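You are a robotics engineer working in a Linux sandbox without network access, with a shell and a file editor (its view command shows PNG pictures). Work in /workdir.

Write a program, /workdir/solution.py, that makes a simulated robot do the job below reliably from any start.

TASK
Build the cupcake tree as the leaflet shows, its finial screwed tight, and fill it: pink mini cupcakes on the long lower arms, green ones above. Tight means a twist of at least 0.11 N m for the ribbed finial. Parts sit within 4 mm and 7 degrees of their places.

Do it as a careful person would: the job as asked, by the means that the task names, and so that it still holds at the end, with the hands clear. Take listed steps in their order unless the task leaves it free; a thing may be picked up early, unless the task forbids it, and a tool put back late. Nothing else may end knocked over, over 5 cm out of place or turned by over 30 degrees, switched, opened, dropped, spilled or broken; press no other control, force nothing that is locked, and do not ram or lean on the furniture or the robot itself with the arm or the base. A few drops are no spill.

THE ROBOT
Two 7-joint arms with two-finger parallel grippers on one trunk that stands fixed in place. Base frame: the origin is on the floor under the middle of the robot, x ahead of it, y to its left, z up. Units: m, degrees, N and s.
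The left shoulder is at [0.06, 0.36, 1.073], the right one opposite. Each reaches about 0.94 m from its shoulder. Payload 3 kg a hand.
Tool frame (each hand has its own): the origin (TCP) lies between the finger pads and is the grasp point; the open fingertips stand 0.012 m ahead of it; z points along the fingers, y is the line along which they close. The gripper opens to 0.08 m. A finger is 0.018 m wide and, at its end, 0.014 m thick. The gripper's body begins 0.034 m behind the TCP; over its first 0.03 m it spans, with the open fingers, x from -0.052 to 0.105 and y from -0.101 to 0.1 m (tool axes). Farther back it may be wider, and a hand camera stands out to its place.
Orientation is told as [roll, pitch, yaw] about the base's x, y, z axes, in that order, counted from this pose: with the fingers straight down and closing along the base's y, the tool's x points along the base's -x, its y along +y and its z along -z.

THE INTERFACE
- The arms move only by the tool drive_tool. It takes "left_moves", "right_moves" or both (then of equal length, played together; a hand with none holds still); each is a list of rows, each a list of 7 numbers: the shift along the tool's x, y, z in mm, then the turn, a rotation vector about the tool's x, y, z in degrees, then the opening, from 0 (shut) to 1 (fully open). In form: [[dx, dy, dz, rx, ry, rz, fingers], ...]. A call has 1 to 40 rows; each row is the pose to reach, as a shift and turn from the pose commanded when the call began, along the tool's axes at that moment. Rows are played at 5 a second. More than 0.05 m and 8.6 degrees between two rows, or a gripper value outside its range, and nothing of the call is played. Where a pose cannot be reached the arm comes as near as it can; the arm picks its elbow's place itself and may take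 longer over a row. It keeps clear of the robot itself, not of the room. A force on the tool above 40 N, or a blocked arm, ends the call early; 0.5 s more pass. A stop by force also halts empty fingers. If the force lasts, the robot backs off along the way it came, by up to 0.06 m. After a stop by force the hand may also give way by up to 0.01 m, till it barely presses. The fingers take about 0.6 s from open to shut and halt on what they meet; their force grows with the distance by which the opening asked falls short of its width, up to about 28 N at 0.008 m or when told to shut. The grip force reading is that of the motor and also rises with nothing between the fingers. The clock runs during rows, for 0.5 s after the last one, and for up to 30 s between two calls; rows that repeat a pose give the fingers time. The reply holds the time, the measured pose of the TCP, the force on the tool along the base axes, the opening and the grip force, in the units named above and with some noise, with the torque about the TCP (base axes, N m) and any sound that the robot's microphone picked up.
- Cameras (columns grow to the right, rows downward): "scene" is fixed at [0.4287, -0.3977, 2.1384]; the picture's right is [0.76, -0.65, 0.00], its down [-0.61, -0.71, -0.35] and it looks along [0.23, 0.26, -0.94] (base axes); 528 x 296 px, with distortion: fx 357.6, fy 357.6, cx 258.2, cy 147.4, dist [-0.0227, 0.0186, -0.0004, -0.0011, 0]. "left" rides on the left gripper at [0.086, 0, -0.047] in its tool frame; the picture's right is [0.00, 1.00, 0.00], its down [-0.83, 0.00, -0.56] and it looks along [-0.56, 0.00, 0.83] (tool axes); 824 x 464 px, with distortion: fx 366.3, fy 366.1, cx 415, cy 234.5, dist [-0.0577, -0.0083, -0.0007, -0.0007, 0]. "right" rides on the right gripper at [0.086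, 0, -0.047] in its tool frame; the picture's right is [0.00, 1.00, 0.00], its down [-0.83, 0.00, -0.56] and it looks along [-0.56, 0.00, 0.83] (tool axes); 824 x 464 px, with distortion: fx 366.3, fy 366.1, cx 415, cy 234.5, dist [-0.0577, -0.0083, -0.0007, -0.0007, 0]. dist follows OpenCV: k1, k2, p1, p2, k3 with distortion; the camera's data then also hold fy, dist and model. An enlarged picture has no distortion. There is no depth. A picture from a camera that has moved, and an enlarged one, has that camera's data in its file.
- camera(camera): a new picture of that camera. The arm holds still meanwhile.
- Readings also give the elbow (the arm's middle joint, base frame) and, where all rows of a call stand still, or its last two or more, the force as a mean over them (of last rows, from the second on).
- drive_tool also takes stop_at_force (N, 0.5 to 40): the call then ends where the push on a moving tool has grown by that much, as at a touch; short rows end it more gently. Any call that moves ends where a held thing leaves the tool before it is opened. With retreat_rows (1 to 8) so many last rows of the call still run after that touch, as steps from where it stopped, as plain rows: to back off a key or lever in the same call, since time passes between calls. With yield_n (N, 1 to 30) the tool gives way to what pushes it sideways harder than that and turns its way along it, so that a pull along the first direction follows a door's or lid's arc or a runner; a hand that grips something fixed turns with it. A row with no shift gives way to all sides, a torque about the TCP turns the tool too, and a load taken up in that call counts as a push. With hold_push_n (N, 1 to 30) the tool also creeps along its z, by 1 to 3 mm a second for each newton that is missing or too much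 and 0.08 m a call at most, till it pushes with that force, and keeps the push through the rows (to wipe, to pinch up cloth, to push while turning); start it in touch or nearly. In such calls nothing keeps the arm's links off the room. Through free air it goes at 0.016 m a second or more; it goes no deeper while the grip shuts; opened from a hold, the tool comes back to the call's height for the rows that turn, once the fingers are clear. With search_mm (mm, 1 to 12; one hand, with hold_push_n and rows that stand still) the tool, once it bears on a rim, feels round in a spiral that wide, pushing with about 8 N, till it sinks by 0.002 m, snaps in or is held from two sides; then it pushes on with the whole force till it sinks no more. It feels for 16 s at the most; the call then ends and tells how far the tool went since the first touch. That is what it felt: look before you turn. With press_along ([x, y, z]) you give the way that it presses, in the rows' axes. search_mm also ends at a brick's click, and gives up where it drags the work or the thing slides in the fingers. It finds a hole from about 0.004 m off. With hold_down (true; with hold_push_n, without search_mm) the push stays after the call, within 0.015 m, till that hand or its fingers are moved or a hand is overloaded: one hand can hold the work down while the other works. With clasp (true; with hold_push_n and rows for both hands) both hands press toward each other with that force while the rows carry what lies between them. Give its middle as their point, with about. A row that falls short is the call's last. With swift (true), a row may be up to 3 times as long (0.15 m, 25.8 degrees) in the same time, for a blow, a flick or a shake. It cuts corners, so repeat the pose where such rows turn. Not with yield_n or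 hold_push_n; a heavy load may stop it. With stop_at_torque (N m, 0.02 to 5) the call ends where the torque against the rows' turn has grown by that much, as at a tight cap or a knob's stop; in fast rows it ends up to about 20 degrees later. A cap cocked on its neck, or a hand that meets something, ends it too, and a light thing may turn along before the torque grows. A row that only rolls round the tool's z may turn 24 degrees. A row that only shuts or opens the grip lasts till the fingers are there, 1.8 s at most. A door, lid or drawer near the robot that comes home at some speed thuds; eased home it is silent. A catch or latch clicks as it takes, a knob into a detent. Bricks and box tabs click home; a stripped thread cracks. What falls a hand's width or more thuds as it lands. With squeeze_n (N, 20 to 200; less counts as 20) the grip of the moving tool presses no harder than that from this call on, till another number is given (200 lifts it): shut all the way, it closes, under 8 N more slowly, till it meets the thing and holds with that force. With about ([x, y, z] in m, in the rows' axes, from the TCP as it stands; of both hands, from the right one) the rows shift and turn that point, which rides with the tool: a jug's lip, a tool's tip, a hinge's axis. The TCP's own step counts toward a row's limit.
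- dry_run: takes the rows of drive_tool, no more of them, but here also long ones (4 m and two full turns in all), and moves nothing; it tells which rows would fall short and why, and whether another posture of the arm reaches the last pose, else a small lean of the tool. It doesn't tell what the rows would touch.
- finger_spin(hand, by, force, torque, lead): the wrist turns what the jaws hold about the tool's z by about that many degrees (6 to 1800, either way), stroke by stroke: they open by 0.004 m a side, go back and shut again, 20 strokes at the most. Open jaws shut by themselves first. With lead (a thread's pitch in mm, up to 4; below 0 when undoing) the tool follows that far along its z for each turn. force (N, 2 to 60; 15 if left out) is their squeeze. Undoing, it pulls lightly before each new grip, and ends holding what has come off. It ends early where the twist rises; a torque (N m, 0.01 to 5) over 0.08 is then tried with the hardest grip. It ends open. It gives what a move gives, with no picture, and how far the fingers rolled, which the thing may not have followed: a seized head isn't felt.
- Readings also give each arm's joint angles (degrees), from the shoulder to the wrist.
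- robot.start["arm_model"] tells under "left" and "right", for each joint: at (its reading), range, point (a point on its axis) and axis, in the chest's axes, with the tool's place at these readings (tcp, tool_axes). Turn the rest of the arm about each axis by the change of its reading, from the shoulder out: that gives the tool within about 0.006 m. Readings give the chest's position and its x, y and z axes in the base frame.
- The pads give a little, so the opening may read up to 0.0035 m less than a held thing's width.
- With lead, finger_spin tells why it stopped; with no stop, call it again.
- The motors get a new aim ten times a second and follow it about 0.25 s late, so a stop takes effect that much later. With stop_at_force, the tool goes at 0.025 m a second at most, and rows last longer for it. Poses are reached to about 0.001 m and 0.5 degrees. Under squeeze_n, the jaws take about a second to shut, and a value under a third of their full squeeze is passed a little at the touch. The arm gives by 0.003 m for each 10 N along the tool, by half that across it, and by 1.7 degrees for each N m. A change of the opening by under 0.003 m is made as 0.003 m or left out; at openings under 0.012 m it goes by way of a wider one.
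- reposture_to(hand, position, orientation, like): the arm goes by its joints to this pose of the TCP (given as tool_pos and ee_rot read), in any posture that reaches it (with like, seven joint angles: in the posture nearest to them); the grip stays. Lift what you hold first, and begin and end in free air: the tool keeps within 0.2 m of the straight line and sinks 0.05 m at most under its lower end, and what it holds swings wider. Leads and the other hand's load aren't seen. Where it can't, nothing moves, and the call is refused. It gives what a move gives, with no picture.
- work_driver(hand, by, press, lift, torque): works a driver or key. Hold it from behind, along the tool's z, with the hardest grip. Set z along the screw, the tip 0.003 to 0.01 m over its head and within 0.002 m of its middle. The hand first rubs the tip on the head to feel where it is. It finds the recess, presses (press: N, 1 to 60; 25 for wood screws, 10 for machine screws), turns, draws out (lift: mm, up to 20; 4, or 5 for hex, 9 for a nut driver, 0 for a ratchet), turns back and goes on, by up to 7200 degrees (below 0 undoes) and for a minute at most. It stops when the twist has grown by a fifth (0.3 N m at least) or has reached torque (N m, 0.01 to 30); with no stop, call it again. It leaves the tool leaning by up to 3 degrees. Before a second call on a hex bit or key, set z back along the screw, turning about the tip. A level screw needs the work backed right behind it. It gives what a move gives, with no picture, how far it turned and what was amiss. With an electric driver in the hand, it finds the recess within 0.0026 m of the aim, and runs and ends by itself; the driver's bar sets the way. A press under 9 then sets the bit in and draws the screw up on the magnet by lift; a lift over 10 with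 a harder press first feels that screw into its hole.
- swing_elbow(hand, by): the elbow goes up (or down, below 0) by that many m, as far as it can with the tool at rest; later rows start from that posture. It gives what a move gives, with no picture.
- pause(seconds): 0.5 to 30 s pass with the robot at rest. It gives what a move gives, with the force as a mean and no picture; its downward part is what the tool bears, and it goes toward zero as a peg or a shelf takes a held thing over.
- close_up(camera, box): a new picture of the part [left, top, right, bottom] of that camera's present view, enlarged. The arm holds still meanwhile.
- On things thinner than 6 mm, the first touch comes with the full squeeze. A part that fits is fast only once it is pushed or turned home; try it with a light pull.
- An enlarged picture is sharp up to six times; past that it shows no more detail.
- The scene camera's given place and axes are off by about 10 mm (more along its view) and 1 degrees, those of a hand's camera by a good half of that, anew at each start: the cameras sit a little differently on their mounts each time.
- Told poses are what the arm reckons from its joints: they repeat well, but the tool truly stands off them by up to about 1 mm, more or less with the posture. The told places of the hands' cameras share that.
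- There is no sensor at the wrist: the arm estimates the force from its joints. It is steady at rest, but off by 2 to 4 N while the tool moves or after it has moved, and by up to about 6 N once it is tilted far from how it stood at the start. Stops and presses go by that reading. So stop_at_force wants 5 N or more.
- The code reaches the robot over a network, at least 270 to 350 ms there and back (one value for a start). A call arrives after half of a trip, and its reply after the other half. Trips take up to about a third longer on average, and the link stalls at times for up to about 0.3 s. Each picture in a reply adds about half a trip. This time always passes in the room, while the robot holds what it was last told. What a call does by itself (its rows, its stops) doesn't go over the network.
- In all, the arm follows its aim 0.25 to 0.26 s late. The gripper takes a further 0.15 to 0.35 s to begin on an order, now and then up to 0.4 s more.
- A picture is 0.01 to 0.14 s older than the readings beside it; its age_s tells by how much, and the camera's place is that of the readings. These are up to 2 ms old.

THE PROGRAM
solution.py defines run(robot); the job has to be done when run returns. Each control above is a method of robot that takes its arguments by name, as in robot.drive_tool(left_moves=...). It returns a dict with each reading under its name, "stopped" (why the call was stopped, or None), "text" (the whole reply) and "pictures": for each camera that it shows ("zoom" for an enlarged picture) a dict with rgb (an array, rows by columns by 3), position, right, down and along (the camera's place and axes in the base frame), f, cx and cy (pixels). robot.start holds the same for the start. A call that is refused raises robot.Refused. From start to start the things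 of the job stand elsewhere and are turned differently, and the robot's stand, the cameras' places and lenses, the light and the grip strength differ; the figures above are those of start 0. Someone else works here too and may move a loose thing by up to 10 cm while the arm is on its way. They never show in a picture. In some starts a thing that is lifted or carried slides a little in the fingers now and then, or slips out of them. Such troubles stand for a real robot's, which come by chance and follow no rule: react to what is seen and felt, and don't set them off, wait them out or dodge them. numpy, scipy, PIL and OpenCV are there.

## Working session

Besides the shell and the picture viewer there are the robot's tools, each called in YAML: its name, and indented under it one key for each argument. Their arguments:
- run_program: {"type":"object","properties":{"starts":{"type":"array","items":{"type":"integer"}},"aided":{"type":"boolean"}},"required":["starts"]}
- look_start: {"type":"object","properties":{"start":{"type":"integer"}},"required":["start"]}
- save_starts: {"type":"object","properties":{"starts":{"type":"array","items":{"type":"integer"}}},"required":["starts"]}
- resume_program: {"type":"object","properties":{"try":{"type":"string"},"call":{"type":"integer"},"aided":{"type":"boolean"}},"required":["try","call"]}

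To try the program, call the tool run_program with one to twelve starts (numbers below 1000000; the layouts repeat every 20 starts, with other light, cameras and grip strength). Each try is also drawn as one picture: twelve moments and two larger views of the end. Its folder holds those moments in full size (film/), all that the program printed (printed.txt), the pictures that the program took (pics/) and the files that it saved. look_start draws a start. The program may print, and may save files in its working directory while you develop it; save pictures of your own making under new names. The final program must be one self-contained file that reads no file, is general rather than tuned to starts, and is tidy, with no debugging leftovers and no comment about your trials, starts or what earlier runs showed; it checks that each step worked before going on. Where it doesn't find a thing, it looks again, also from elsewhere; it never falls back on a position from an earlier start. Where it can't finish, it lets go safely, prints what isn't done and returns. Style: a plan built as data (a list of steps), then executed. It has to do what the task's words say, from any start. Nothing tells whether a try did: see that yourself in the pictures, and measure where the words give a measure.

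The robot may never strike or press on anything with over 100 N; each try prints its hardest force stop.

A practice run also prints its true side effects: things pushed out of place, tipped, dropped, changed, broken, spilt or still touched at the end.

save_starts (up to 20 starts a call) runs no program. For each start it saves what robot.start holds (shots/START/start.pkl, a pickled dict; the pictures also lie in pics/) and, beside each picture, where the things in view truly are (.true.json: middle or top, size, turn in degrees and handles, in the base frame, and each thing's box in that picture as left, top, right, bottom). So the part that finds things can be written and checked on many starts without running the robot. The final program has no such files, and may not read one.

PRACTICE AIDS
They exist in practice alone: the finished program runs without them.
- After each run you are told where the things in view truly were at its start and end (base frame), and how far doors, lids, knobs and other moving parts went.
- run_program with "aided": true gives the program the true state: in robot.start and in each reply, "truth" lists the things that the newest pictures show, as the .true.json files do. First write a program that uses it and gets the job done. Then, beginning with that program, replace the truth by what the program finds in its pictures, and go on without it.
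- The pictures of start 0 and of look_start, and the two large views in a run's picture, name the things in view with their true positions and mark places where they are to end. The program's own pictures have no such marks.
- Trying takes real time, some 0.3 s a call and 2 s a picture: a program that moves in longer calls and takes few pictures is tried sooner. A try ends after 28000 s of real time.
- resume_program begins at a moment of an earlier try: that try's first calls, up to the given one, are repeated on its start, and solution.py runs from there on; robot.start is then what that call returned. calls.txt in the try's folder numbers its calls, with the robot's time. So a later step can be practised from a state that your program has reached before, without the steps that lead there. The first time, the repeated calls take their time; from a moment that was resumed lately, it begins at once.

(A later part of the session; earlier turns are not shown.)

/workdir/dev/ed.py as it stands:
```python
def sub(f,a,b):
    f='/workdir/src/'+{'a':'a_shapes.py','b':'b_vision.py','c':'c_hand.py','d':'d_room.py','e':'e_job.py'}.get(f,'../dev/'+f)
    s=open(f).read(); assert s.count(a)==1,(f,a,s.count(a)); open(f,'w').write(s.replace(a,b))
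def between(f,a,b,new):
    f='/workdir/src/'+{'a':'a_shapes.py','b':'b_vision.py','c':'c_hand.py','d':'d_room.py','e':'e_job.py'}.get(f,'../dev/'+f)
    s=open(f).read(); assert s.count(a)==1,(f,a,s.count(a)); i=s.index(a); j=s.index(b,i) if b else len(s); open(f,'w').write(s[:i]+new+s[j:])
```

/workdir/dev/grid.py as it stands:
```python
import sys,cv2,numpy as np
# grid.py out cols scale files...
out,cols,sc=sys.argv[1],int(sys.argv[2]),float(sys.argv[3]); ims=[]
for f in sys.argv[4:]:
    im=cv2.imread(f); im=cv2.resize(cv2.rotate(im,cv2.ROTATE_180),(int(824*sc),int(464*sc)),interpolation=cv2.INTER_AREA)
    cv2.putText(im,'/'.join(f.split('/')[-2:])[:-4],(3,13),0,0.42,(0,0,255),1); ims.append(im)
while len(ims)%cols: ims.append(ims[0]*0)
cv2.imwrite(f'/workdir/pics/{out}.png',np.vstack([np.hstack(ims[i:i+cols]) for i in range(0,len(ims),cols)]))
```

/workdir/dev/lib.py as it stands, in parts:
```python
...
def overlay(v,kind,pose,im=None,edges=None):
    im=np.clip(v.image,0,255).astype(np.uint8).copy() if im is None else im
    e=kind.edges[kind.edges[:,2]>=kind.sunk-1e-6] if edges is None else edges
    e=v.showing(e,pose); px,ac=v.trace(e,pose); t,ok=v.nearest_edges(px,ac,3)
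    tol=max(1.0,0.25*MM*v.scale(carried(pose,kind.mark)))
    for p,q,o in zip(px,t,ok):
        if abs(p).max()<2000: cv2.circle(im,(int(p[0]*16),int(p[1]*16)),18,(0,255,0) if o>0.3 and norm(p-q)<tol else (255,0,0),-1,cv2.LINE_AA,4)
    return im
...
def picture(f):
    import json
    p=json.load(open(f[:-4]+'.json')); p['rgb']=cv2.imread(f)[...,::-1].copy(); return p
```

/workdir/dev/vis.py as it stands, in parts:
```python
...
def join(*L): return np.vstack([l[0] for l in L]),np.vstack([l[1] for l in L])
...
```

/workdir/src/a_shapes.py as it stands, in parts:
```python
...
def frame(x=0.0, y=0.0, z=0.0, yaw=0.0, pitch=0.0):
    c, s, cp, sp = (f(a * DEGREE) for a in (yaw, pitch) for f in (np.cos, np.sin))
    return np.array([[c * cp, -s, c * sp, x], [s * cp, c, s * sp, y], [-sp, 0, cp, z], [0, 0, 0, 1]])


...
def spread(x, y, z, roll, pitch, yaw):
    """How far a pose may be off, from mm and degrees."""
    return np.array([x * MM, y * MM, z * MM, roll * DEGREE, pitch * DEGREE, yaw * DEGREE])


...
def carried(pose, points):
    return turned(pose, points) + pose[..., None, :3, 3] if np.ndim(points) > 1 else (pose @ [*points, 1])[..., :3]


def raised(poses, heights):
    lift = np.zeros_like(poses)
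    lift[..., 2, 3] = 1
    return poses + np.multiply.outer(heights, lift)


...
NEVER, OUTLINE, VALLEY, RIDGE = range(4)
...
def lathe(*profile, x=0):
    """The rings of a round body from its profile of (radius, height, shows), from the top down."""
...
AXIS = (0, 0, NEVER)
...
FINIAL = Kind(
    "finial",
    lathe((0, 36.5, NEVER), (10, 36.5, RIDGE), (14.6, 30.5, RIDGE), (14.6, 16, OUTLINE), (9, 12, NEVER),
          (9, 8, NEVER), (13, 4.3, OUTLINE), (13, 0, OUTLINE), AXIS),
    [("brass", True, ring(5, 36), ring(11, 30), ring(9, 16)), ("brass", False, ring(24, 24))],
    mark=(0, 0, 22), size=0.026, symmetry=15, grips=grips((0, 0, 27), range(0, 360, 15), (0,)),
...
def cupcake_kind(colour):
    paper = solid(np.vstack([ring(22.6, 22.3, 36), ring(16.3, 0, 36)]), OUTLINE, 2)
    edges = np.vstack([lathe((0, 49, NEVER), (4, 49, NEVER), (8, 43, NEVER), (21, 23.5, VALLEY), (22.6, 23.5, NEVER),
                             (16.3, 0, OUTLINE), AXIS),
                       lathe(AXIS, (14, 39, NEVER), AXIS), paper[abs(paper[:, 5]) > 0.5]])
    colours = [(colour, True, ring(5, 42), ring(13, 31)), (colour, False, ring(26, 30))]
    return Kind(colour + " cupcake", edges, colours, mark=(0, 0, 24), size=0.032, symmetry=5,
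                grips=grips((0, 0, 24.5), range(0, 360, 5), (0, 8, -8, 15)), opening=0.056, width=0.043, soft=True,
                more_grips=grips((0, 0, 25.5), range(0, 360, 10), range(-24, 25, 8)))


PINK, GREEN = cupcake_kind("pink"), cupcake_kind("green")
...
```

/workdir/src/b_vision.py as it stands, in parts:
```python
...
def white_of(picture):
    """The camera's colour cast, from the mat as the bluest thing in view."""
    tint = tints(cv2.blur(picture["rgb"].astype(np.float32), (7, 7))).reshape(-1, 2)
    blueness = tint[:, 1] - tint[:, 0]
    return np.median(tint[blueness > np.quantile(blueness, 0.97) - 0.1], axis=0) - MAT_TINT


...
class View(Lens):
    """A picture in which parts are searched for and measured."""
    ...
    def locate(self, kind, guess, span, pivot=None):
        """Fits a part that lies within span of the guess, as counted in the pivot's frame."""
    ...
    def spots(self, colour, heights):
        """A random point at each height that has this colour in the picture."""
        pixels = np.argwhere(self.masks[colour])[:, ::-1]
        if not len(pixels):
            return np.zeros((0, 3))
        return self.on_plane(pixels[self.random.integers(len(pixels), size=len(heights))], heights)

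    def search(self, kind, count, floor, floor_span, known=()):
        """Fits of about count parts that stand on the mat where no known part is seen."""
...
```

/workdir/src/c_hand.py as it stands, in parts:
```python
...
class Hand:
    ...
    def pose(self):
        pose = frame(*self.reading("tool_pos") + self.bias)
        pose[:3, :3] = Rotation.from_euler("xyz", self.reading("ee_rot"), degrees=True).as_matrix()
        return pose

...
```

```bash
cd /workdir; python3 - <<'E'
import glob,re
for f in sorted(glob.glob('runs/0*/log.txt')):
    if int(f.split('/')[1][:3])>24: continue
    L=open(f).read().split('\n'); n=0; out=[]; last=''
    for l in L:
        if l.startswith('  pick'): n+=1; last=' '.join(l.split()[1:3])
        if l.startswith('Setback') and len(out)<3: out.append('%d %s: %s'%(n,last,l[9:75][-38:]))
        m=re.search(r'held e(\S+) c\S+ moved \[([^\]]*)\]',l)
        if m and 'BAD' not in l:
            v=[float(x) for x in m[2].split()]
            if (abs(v[2])>2.5 or abs(v[4])>5) and float(m[1])>.7 and len(out)<3: out.append('%d %s slid %s'%(n,last,v[::2]))
    print(f[5:-8],n,out)
E
ls runs/027_start27/pics/*.png | xargs -n1 basename | tr '\n' ' ' | grep -o "2[5-9][0-9]_[a-z]*\|3[0-3][0-9]_[a-z]*" | tr '\n' ' '
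```

```text
015_start10 18 ['15 right pink slid [2.6, -3.9, -2.3]', '16 right green slid [1.7, -2.6, -0.3]']
015_start11 9 ['9 right short: no hand has room to place a short arm', '9 right short: no hand has room to place a short arm', '9 right short: no hand has room to place a short arm']
015_start12 19 ['15 right pink: pink cupcake is not where it should be', '17 right green slid [2.3, -3.4, -1.8]']
015_start13 9 ['9 right short: no hand has room to place a short arm', '9 right short: no hand has room to place a short arm', '9 right short: no hand has room to place a short arm']
018_start10 0 []
018_start14 0 []
019_start10 0 []
019_start14 0 []
020_start11 18 ['13 right pink slid [0.5, -2.6, -2.5]']
020_start13 20 ['5 left long: there is no free way for the left hand', '16 right pink: pink cupcake is not where it should be']
020_start15 19 ['18 right green: reen cupcake is not where it should be']
020_start16 18 []
020_start17 2 ['2 right post: the post does not go in', '2 right post: the post does not go in', '2 right post: the post does not go in']
020_start18 9 ['8 right short: not sit in the right hand as it should', '8 right short: not sit in the right hand as it should', '8 right short: not sit in the right hand as it should']
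020_start19 21 ['5 left long: there is no free way for the left hand', '6 left long: ere it should: stopped in row 5 (left ', '7 left long: there is no free way for the left hand']
020_start20 18 []
020_start21 19 ['2 right post slid [-1.5, -4.1, -0.2]']
020_start22 21 ['5 left long: ere it should: stopped in row 5 (left ', '6 left long slid [1.9, -0.2, -5.6]', '12 right finial: here it should: stopped in row 5 (righ']
021_start1 16 ['8 right pink: nd met something over the pink cupcake', '9 right pink: pink cupcake is not where it should be']
021_start2 16 ['6 left short:  short arm is not where it should be', '7 right pink: pink cupcake is not where it should be']
021_start3 16 ['13 right finial:  finial is not where it should be']
021_start4 16 []
022_start17 10 ['2 right post slid [-2.0, -3.0, -1.0]', '2 right post slid [-2.2, -3.1, -1.1]', '9 left short: ere it should: stopped in row 6 (left ']
022_start18 17 ['6 left long: ere it should: stopped in row 4 (left ', '10 right short: no hand has room to place a short arm', '10 right short: no hand has room to place a short arm']
023_start17 9 ['1 left short slid [-7.4, -16.9, -47.5]', '1 left short:  not get where it should: out of reach', '4 right finial: here is no free way for the right hand']
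024_start17 17 ['6 left long: ere it should: stopped in row 5 (left ', '10 right short: here it should: stopped in row 5 (righ', '17 left pink: d did not get hold of the pink cupcake']
024_start18 19 ['2 right post: did not come along with the right hand']
024_start3 18 []
024_start5 9 ['7 left long slid [-0.9, -1.7, -7.0]', '9 right short slid [3.9, -4.1, 3.6]', '9 right short slid [8.9, -12.0, 24.4]']
024_start7 18 []
024_start9 18 []
250_zoom 252_left 253_zoom 259_left 262_left 267_zoom 271_zoom 273_right 274_zoom 283_right 286_left 289_zoom 291_right 292_zoom 298_zoom 300_zoom 311_zoom 313_zoom 315_right 316_zoom 324_right 325_zoom 327_zoom 334_zoom 336_zoom 337_zoom 339_right 
```

```bash
cd /workdir/dev; python3 - <<'E'
import glob,re,numpy as np,collections
R=collections.defaultdict(dict)
for f in sorted(glob.glob('../runs/02[0-5]*/log.txt')):
    for l in open(f):
        m=re.match(r'  #(\d+) (pink cupcake|green cupcake|finial) e(\S+) c(\S+) moved.*err \[(.*)\] yaw',l)
        if m and 'BAD' not in l and max(abs(float(x)) for x in m[5].split())<3:
            k=m[2].split()[-1]; R[k][f,m[1]]=max(R[k].get((f,m[1]),0),float(m[3]))
for k,v in R.items(): print(k,len(v),np.percentile(list(v.values()),[0,2,5,10,25,50,90]))
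E
cat > t22.py <<'E'
from lib import *
def view(f):
    p=picture(f); import os; side='right' if 'right' in f or 'zoom' in f else 'left'
    return View(p,np.eye(4),white_of(picture(os.path.dirname(f)+'/000_%s.png'%side)))
def tilt(p): return np.degrees(np.arccos(p[2,2]))
def hyp(k,pose,key,tilts):
    c=carried(pose,np.array((0,0,key))); z=carried(pose,k.mark)[2]
    for t in tilts:
        for h in range(0,360,30) if t else [0]:
            g=frame(*c,h,t)@frame(z=-key); yield raised(g,z-carried(g,k.mark)[2])
if __name__=='__main__':
  for run,names,k in (('027_start28',['403_zoom','404_zoom','427_zoom','454_zoom','486_zoom','488_zoom','490_zoom','402_right','395_right','368_zoom'],PINK),):
    for n in names:
        v=view('../runs/%s/pics/%s.png'%(run,n)); sp=v.spots('pink',np.full(3000,.784)); sp=sp[norm(sp[:,:2]-(.63,-.33),axis=1)<.06]
        g=frame(*np.median(sp,0)[:2],.75); f0=v.locate(k,g,spread(7,7,2,1,1,3)); t=time.time()
        fits=[v.locate(k,p,spread(8,10,12,16,10,8)) for p in hyp(k,f0.pose,.034,(0,74,125))]
        o=np.argsort([-f.edges*f.good for f in fits]); b=fits[o[0]]
        print(n,'up e%.2f c%.2f'%f0[1:],'best',[('%.2f'%fits[i].edges,round(tilt(fits[i].pose)),round(np.degrees(np.arctan2(*fits[i].pose[1::-1,2])))) for i in o[:4]],'c%.2f'%b.colours,carried(b.pose,k.mark)*1000,'%.1fs'%(time.time()-t))
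        cv2.imwrite('../pics/ly_%s.png'%n,overlay(v,k,b.pose)[...,::-1])
E
python3 t22.py; cd ..; P=runs/027_start25/pics; python3 dev/grid.py g1 3 0.66 pics/ly_{403,454,486}_zoom.png $P/{444,446,448}_zoom.png
```

```text
cupcake 224 [0.43   0.6546 0.69   0.71   0.73   0.76   0.83  ]
finial 3 [0.61   0.6108 0.612  0.614  0.62   0.63   0.63  ]
403_zoom up e0.32 c0.52 best [('1.00', 74, 49), ('0.98', 74, 49), ('0.91', 74, 49), ('0.46', 7, 141)] c0.84 [ 622.28 -330.82  773.73] 2.1s
404_zoom up e0.24 c0.76 best [('1.00', 74, 49), ('0.98', 74, 49), ('0.98', 74, 49), ('0.98', 74, 49)] c0.84 [ 622.26 -330.73  774.02] 2.1s
427_zoom up e0.39 c0.47 best [('1.00', 71, 45), ('1.00', 71, 45), ('0.93', 75, 44), ('0.89', 75, 43)] c0.88 [ 623.28 -331.06  774.04] 2.1s
454_zoom up e0.33 c0.47 best [('0.97', 76, 36), ('0.94', 64, 40), ('0.44', 125, 24), ('0.00', 74, 0)] c0.80 [ 622.51 -332.1   773.24] 2.0s
486_zoom up e0.28 c0.72 best [('1.00', 62, 35), ('1.00', 76, 30), ('0.70', 75, 28), ('0.46', 5, -121)] c0.88 [ 621.99 -331.08  775.08] 2.1s
488_zoom up e0.37 c0.52 best [('1.00', 75, 30), ('0.51', 4, -116), ('0.00', 74, 0), ('0.00', 74, 30)] c0.80 [ 622.77 -331.49  773.02] 1.9s
490_zoom up e0.15 c0.80 best [('0.87', 74, 30), ('0.87', 75, 31), ('0.77', 118, 30), ('0.58', 65, 30)] c0.76 [ 624.45 -331.84  772.62] 2.1s
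402_right up e0.35 c0.52 best [('1.00', 73, 50), ('1.00', 75, 48), ('1.00', 72, 50), ('0.55', 70, -1)] c0.84 [ 621.94 -330.77  774.46] 2.1s
395_right up e0.35 c0.84 best [('0.99', 68, 50), ('0.99', 68, 51), ('0.93', 130, 25), ('0.84', 129, 39)] c1.00 [ 622.03 -334.93  773.12] 2.1s
368_zoom up e0.75 c1.00 best [('0.90', 128, 24), ('0.88', 122, -8), ('0.78', 2, 164), ('0.73', 126, 19)] c1.00 [ 662.   -349.1   767.62] 2.1s
```

View /workdir/pics/g1.png

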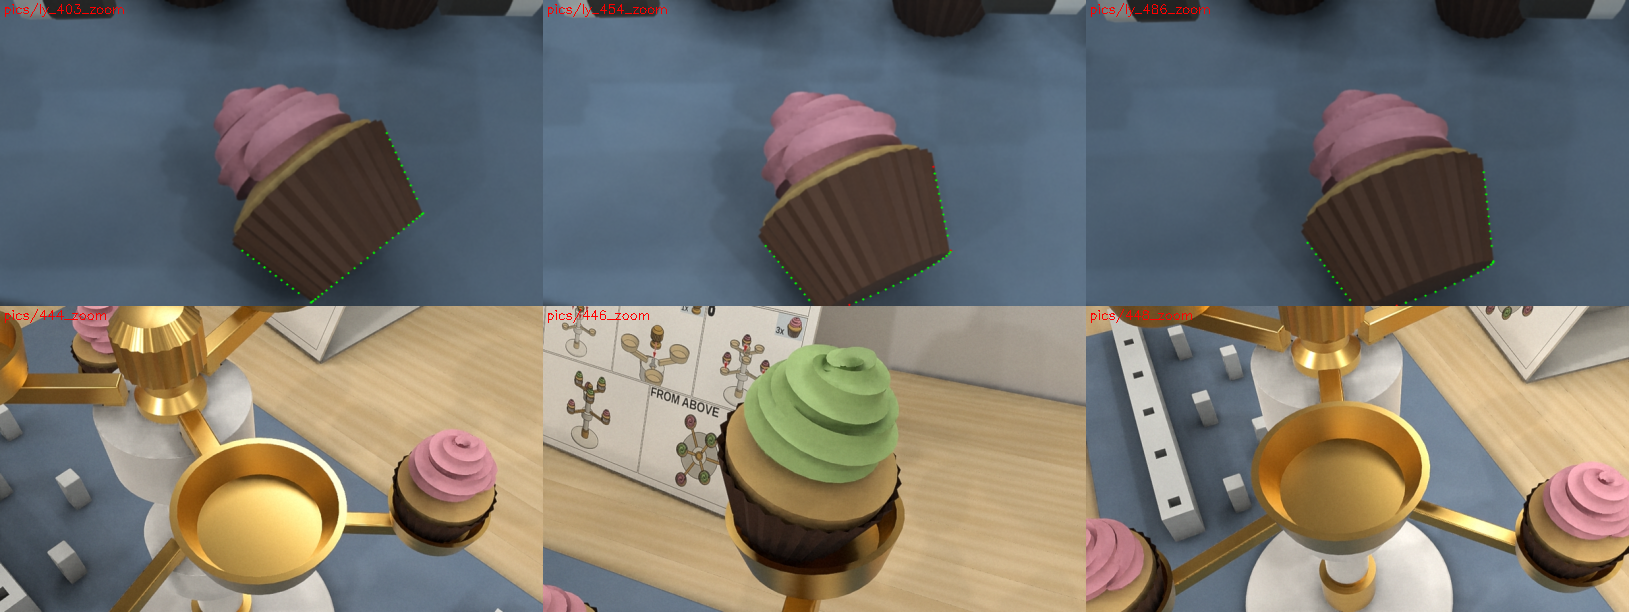

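```bash
cd /workdir/dev; grep -h " finial e" ../runs/02[0-5]*/log.txt | grep -v BAD | awk '{print $3}' | sort | uniq -c | awk '{printf "%s:%s ",$2,$1}'; echo; python3 - <<'E'
from ed import *
sub('a','''                       lathe(AXIS, (14, 39, NEVER), AXIS), paper[abs(paper[:, 5]) > 0.5]])''','''                       lathe((22.4, 30, NEVER), (22.4, 22.3, VALLEY), (0, 16, NEVER)),
                       lathe(AXIS, (14, 39, NEVER), AXIS), paper[abs(paper[:, 5]) > 0.5]])''')
E
python3 t22.py; python3 - <<'E'
from t22 import *
v=view('../runs/027_start25/pics/446_zoom.png'); g=frame(.820,-.047,.967)
for sp in (spread(3,3,1,1,1,4),spread(7,7,2,1,1,8),spread(8,10,12,16,10,8),spread(8,8,8,20,20,3),spread(8,8,8,20,20,3)):
    f=v.locate(GREEN,g,sp); print('%.2f %.2f'%f[1:],tilt(f.pose).round(),carried(f.pose,GREEN.mark)*1000)
cv2.imwrite('../pics/ly_cup.png',overlay(v,GREEN,f.pose)[...,::-1])
E
cd ..;  python3 dev/grid.py g1 3 0.66 pics/ly_{403,486}_zoom.png pics/ly_cup.png
```

```text
e0.37:1 e0.46:1 e0.48:1 e0.50:2 e0.52:6 e0.53:3 e0.54:4 e0.55:1 e0.56:5 e0.57:5 e0.58:4 e0.59:9 e0.60:13 e0.61:2 e0.62:2 e0.63:3 e0.64:2 e0.65:3 e0.66:1 e0.69:2 e0.70:1 e0.72:3 e0.73:1 e0.74:1 e0.75:1 e0.78:1 
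403_zoom up e0.32 c0.52 best [('0.97', 74, 49), ('0.97', 74, 49), ('0.92', 74, 49), ('0.89', 74, 49)] c0.80 [ 623.72 -331.36  771.82] 2.7s
404_zoom up e0.24 c0.76 best [('0.91', 74, 49), ('0.89', 74, 49), ('0.88', 74, 49), ('0.53', 121, 25)] c0.84 [ 623.15 -331.05  772.14] 2.7s
427_zoom up e0.39 c0.47 best [('0.92', 74, 44), ('0.91', 74, 44), ('0.91', 74, 44), ('0.62', 79, 39)] c0.80 [ 624.   -331.54  771.89] 2.8s
454_zoom up e0.33 c0.47 best [('0.92', 75, 36), ('0.90', 74, 37), ('0.90', 74, 37), ('0.89', 74, 37)] c0.76 [ 624.82 -332.96  769.38] 2.7s
486_zoom up e0.28 c0.72 best [('0.91', 74, 32), ('0.90', 74, 32), ('0.87', 74, 32), ('0.46', 5, -121)] c0.76 [ 623.   -331.56  771.77] 2.7s
488_zoom up e0.37 c0.52 best [('0.93', 74, 32), ('0.90', 74, 32), ('0.88', 74, 32), ('0.51', 4, -116)] c0.76 [ 622.86 -331.68  771.85] 2.5s
490_zoom up e0.15 c0.80 best [('0.93', 73, 31), ('0.93', 73, 31), ('0.84', 72, 31), ('0.62', 69, 28)] c0.76 [ 624.5  -331.73  772.4 ] 2.5s
402_right up e0.35 c0.52 best [('0.99', 74, 49), ('0.97', 74, 49), ('0.96', 74, 49), ('0.52', 121, 24)] c0.80 [ 623.04 -331.38  772.  ] 2.4s
395_right up e0.35 c0.84 best [('0.99', 68, 50), ('0.99', 68, 51), ('0.91', 68, 49), ('0.71', 123, 22)] c1.00 [ 622.03 -334.93  773.11] 2.4s
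368_zoom up e0.75 c1.00 best [('0.87', 133, 10), ('0.78', 2, 164), ('0.69', 132, -8), ('0.69', 128, -7)] c1.00 [ 655.38 -353.57  777.48] 2.5s
0.36 0.72 0.0 [819.12 -44.57 991.25]
0.46 0.92 0.0 [826.01 -40.05 991.35]
0.68 1.00 17.0 [ 815.56  -43.02 1005.1 ]
0.65 1.00 19.0 [ 817.89  -41.32 1001.12]
0.63 1.00 17.0 [ 816.54  -42.14 1003.23]
```

View /workdir/pics/g1.png

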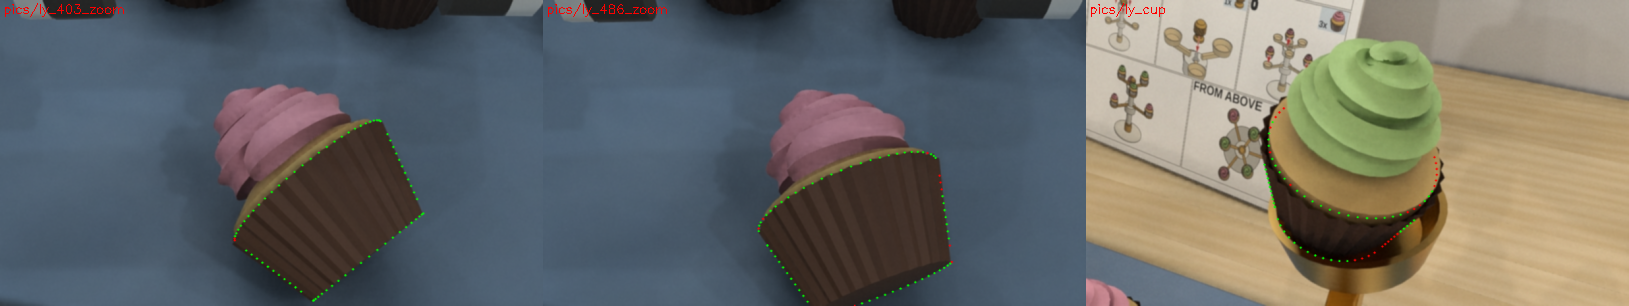

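```bash
cd /workdir/dev; cat > t23.py <<'E'
from t22 import *
import os
E={k:[] for k in (PINK,GREEN,FINIAL)}
for run in sorted(glob.glob('../runs/02[047]_start*')):
    fs=sorted(glob.glob(run+'/pics/00[2-4]_right.png'))
    if not fs: continue
    v=view(fs[0])
    for k in E:
        T=[p for p in kit() if p.kind is k]; fits=v.search(k,len(T),.75,.01)
        for p in T:
            m=[f for f in fits if norm(carried(f.pose,k.mark)-p.mark)<.02]
            E[k].append(max([f.edges for f in m],default=0))
for k,e in E.items(): print(k.name,len(e),np.sort(e)[:12].round(2),np.median(e))
for n in ('395','419','473','480'):
    v=view('../runs/027_start28/pics/%s_right.png'%n); print(n,[('%.2f %.2f'%f[1:],(f.pose[:2,3]*1000).round()) for f in v.search(PINK,1,.75,.001) if f.pose[1,3]<-.28])
E
python3 t23.py; cd ..; P=runs/027_start27/pics; python3 dev/grid.py g1 3 0.5 $P/{273_right,274_zoom,283_right,291_right,292_zoom,298_zoom}.png; sed -n '246,262p' runs/027_start27/calls.txt | tr '\n' ';'
```

```text
pink cupcake 57 [0.53 0.56 0.56 0.56 0.56 0.57 0.58 0.58 0.61 0.61 0.61 0.61] 0.71875
green cupcake 57 [0.43 0.44 0.45 0.48 0.49 0.49 0.49 0.53 0.54 0.54 0.54 0.55] 0.6391752577319587
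finial 19 [0.49 0.64 0.67 0.69 0.71 0.72 0.72 0.73 0.74 0.75 0.76 0.76] 0.7503239337663005
395 []
419 []
473 []
480 [('0.37 0.93', array([ 630., -325.]))]
246 486.0 s drive_tool;247 487.5 s drive_tool;248 490.0 s drive_tool;249 490.3 s camera;250 493.3 s drive_tool;251 493.6 s camera;252 499.4 s drive_tool;253 502.7 s drive_tool;254 503.0 s close_up;255 507.2 s drive_tool;256 507.5 s camera;257 508.7 s close_up;258 510.6 s drive_tool;259 513.0 s drive_tool;260 514.9 s drive_tool;261 516.7 s drive_tool;262 517.0 s close_up;
```

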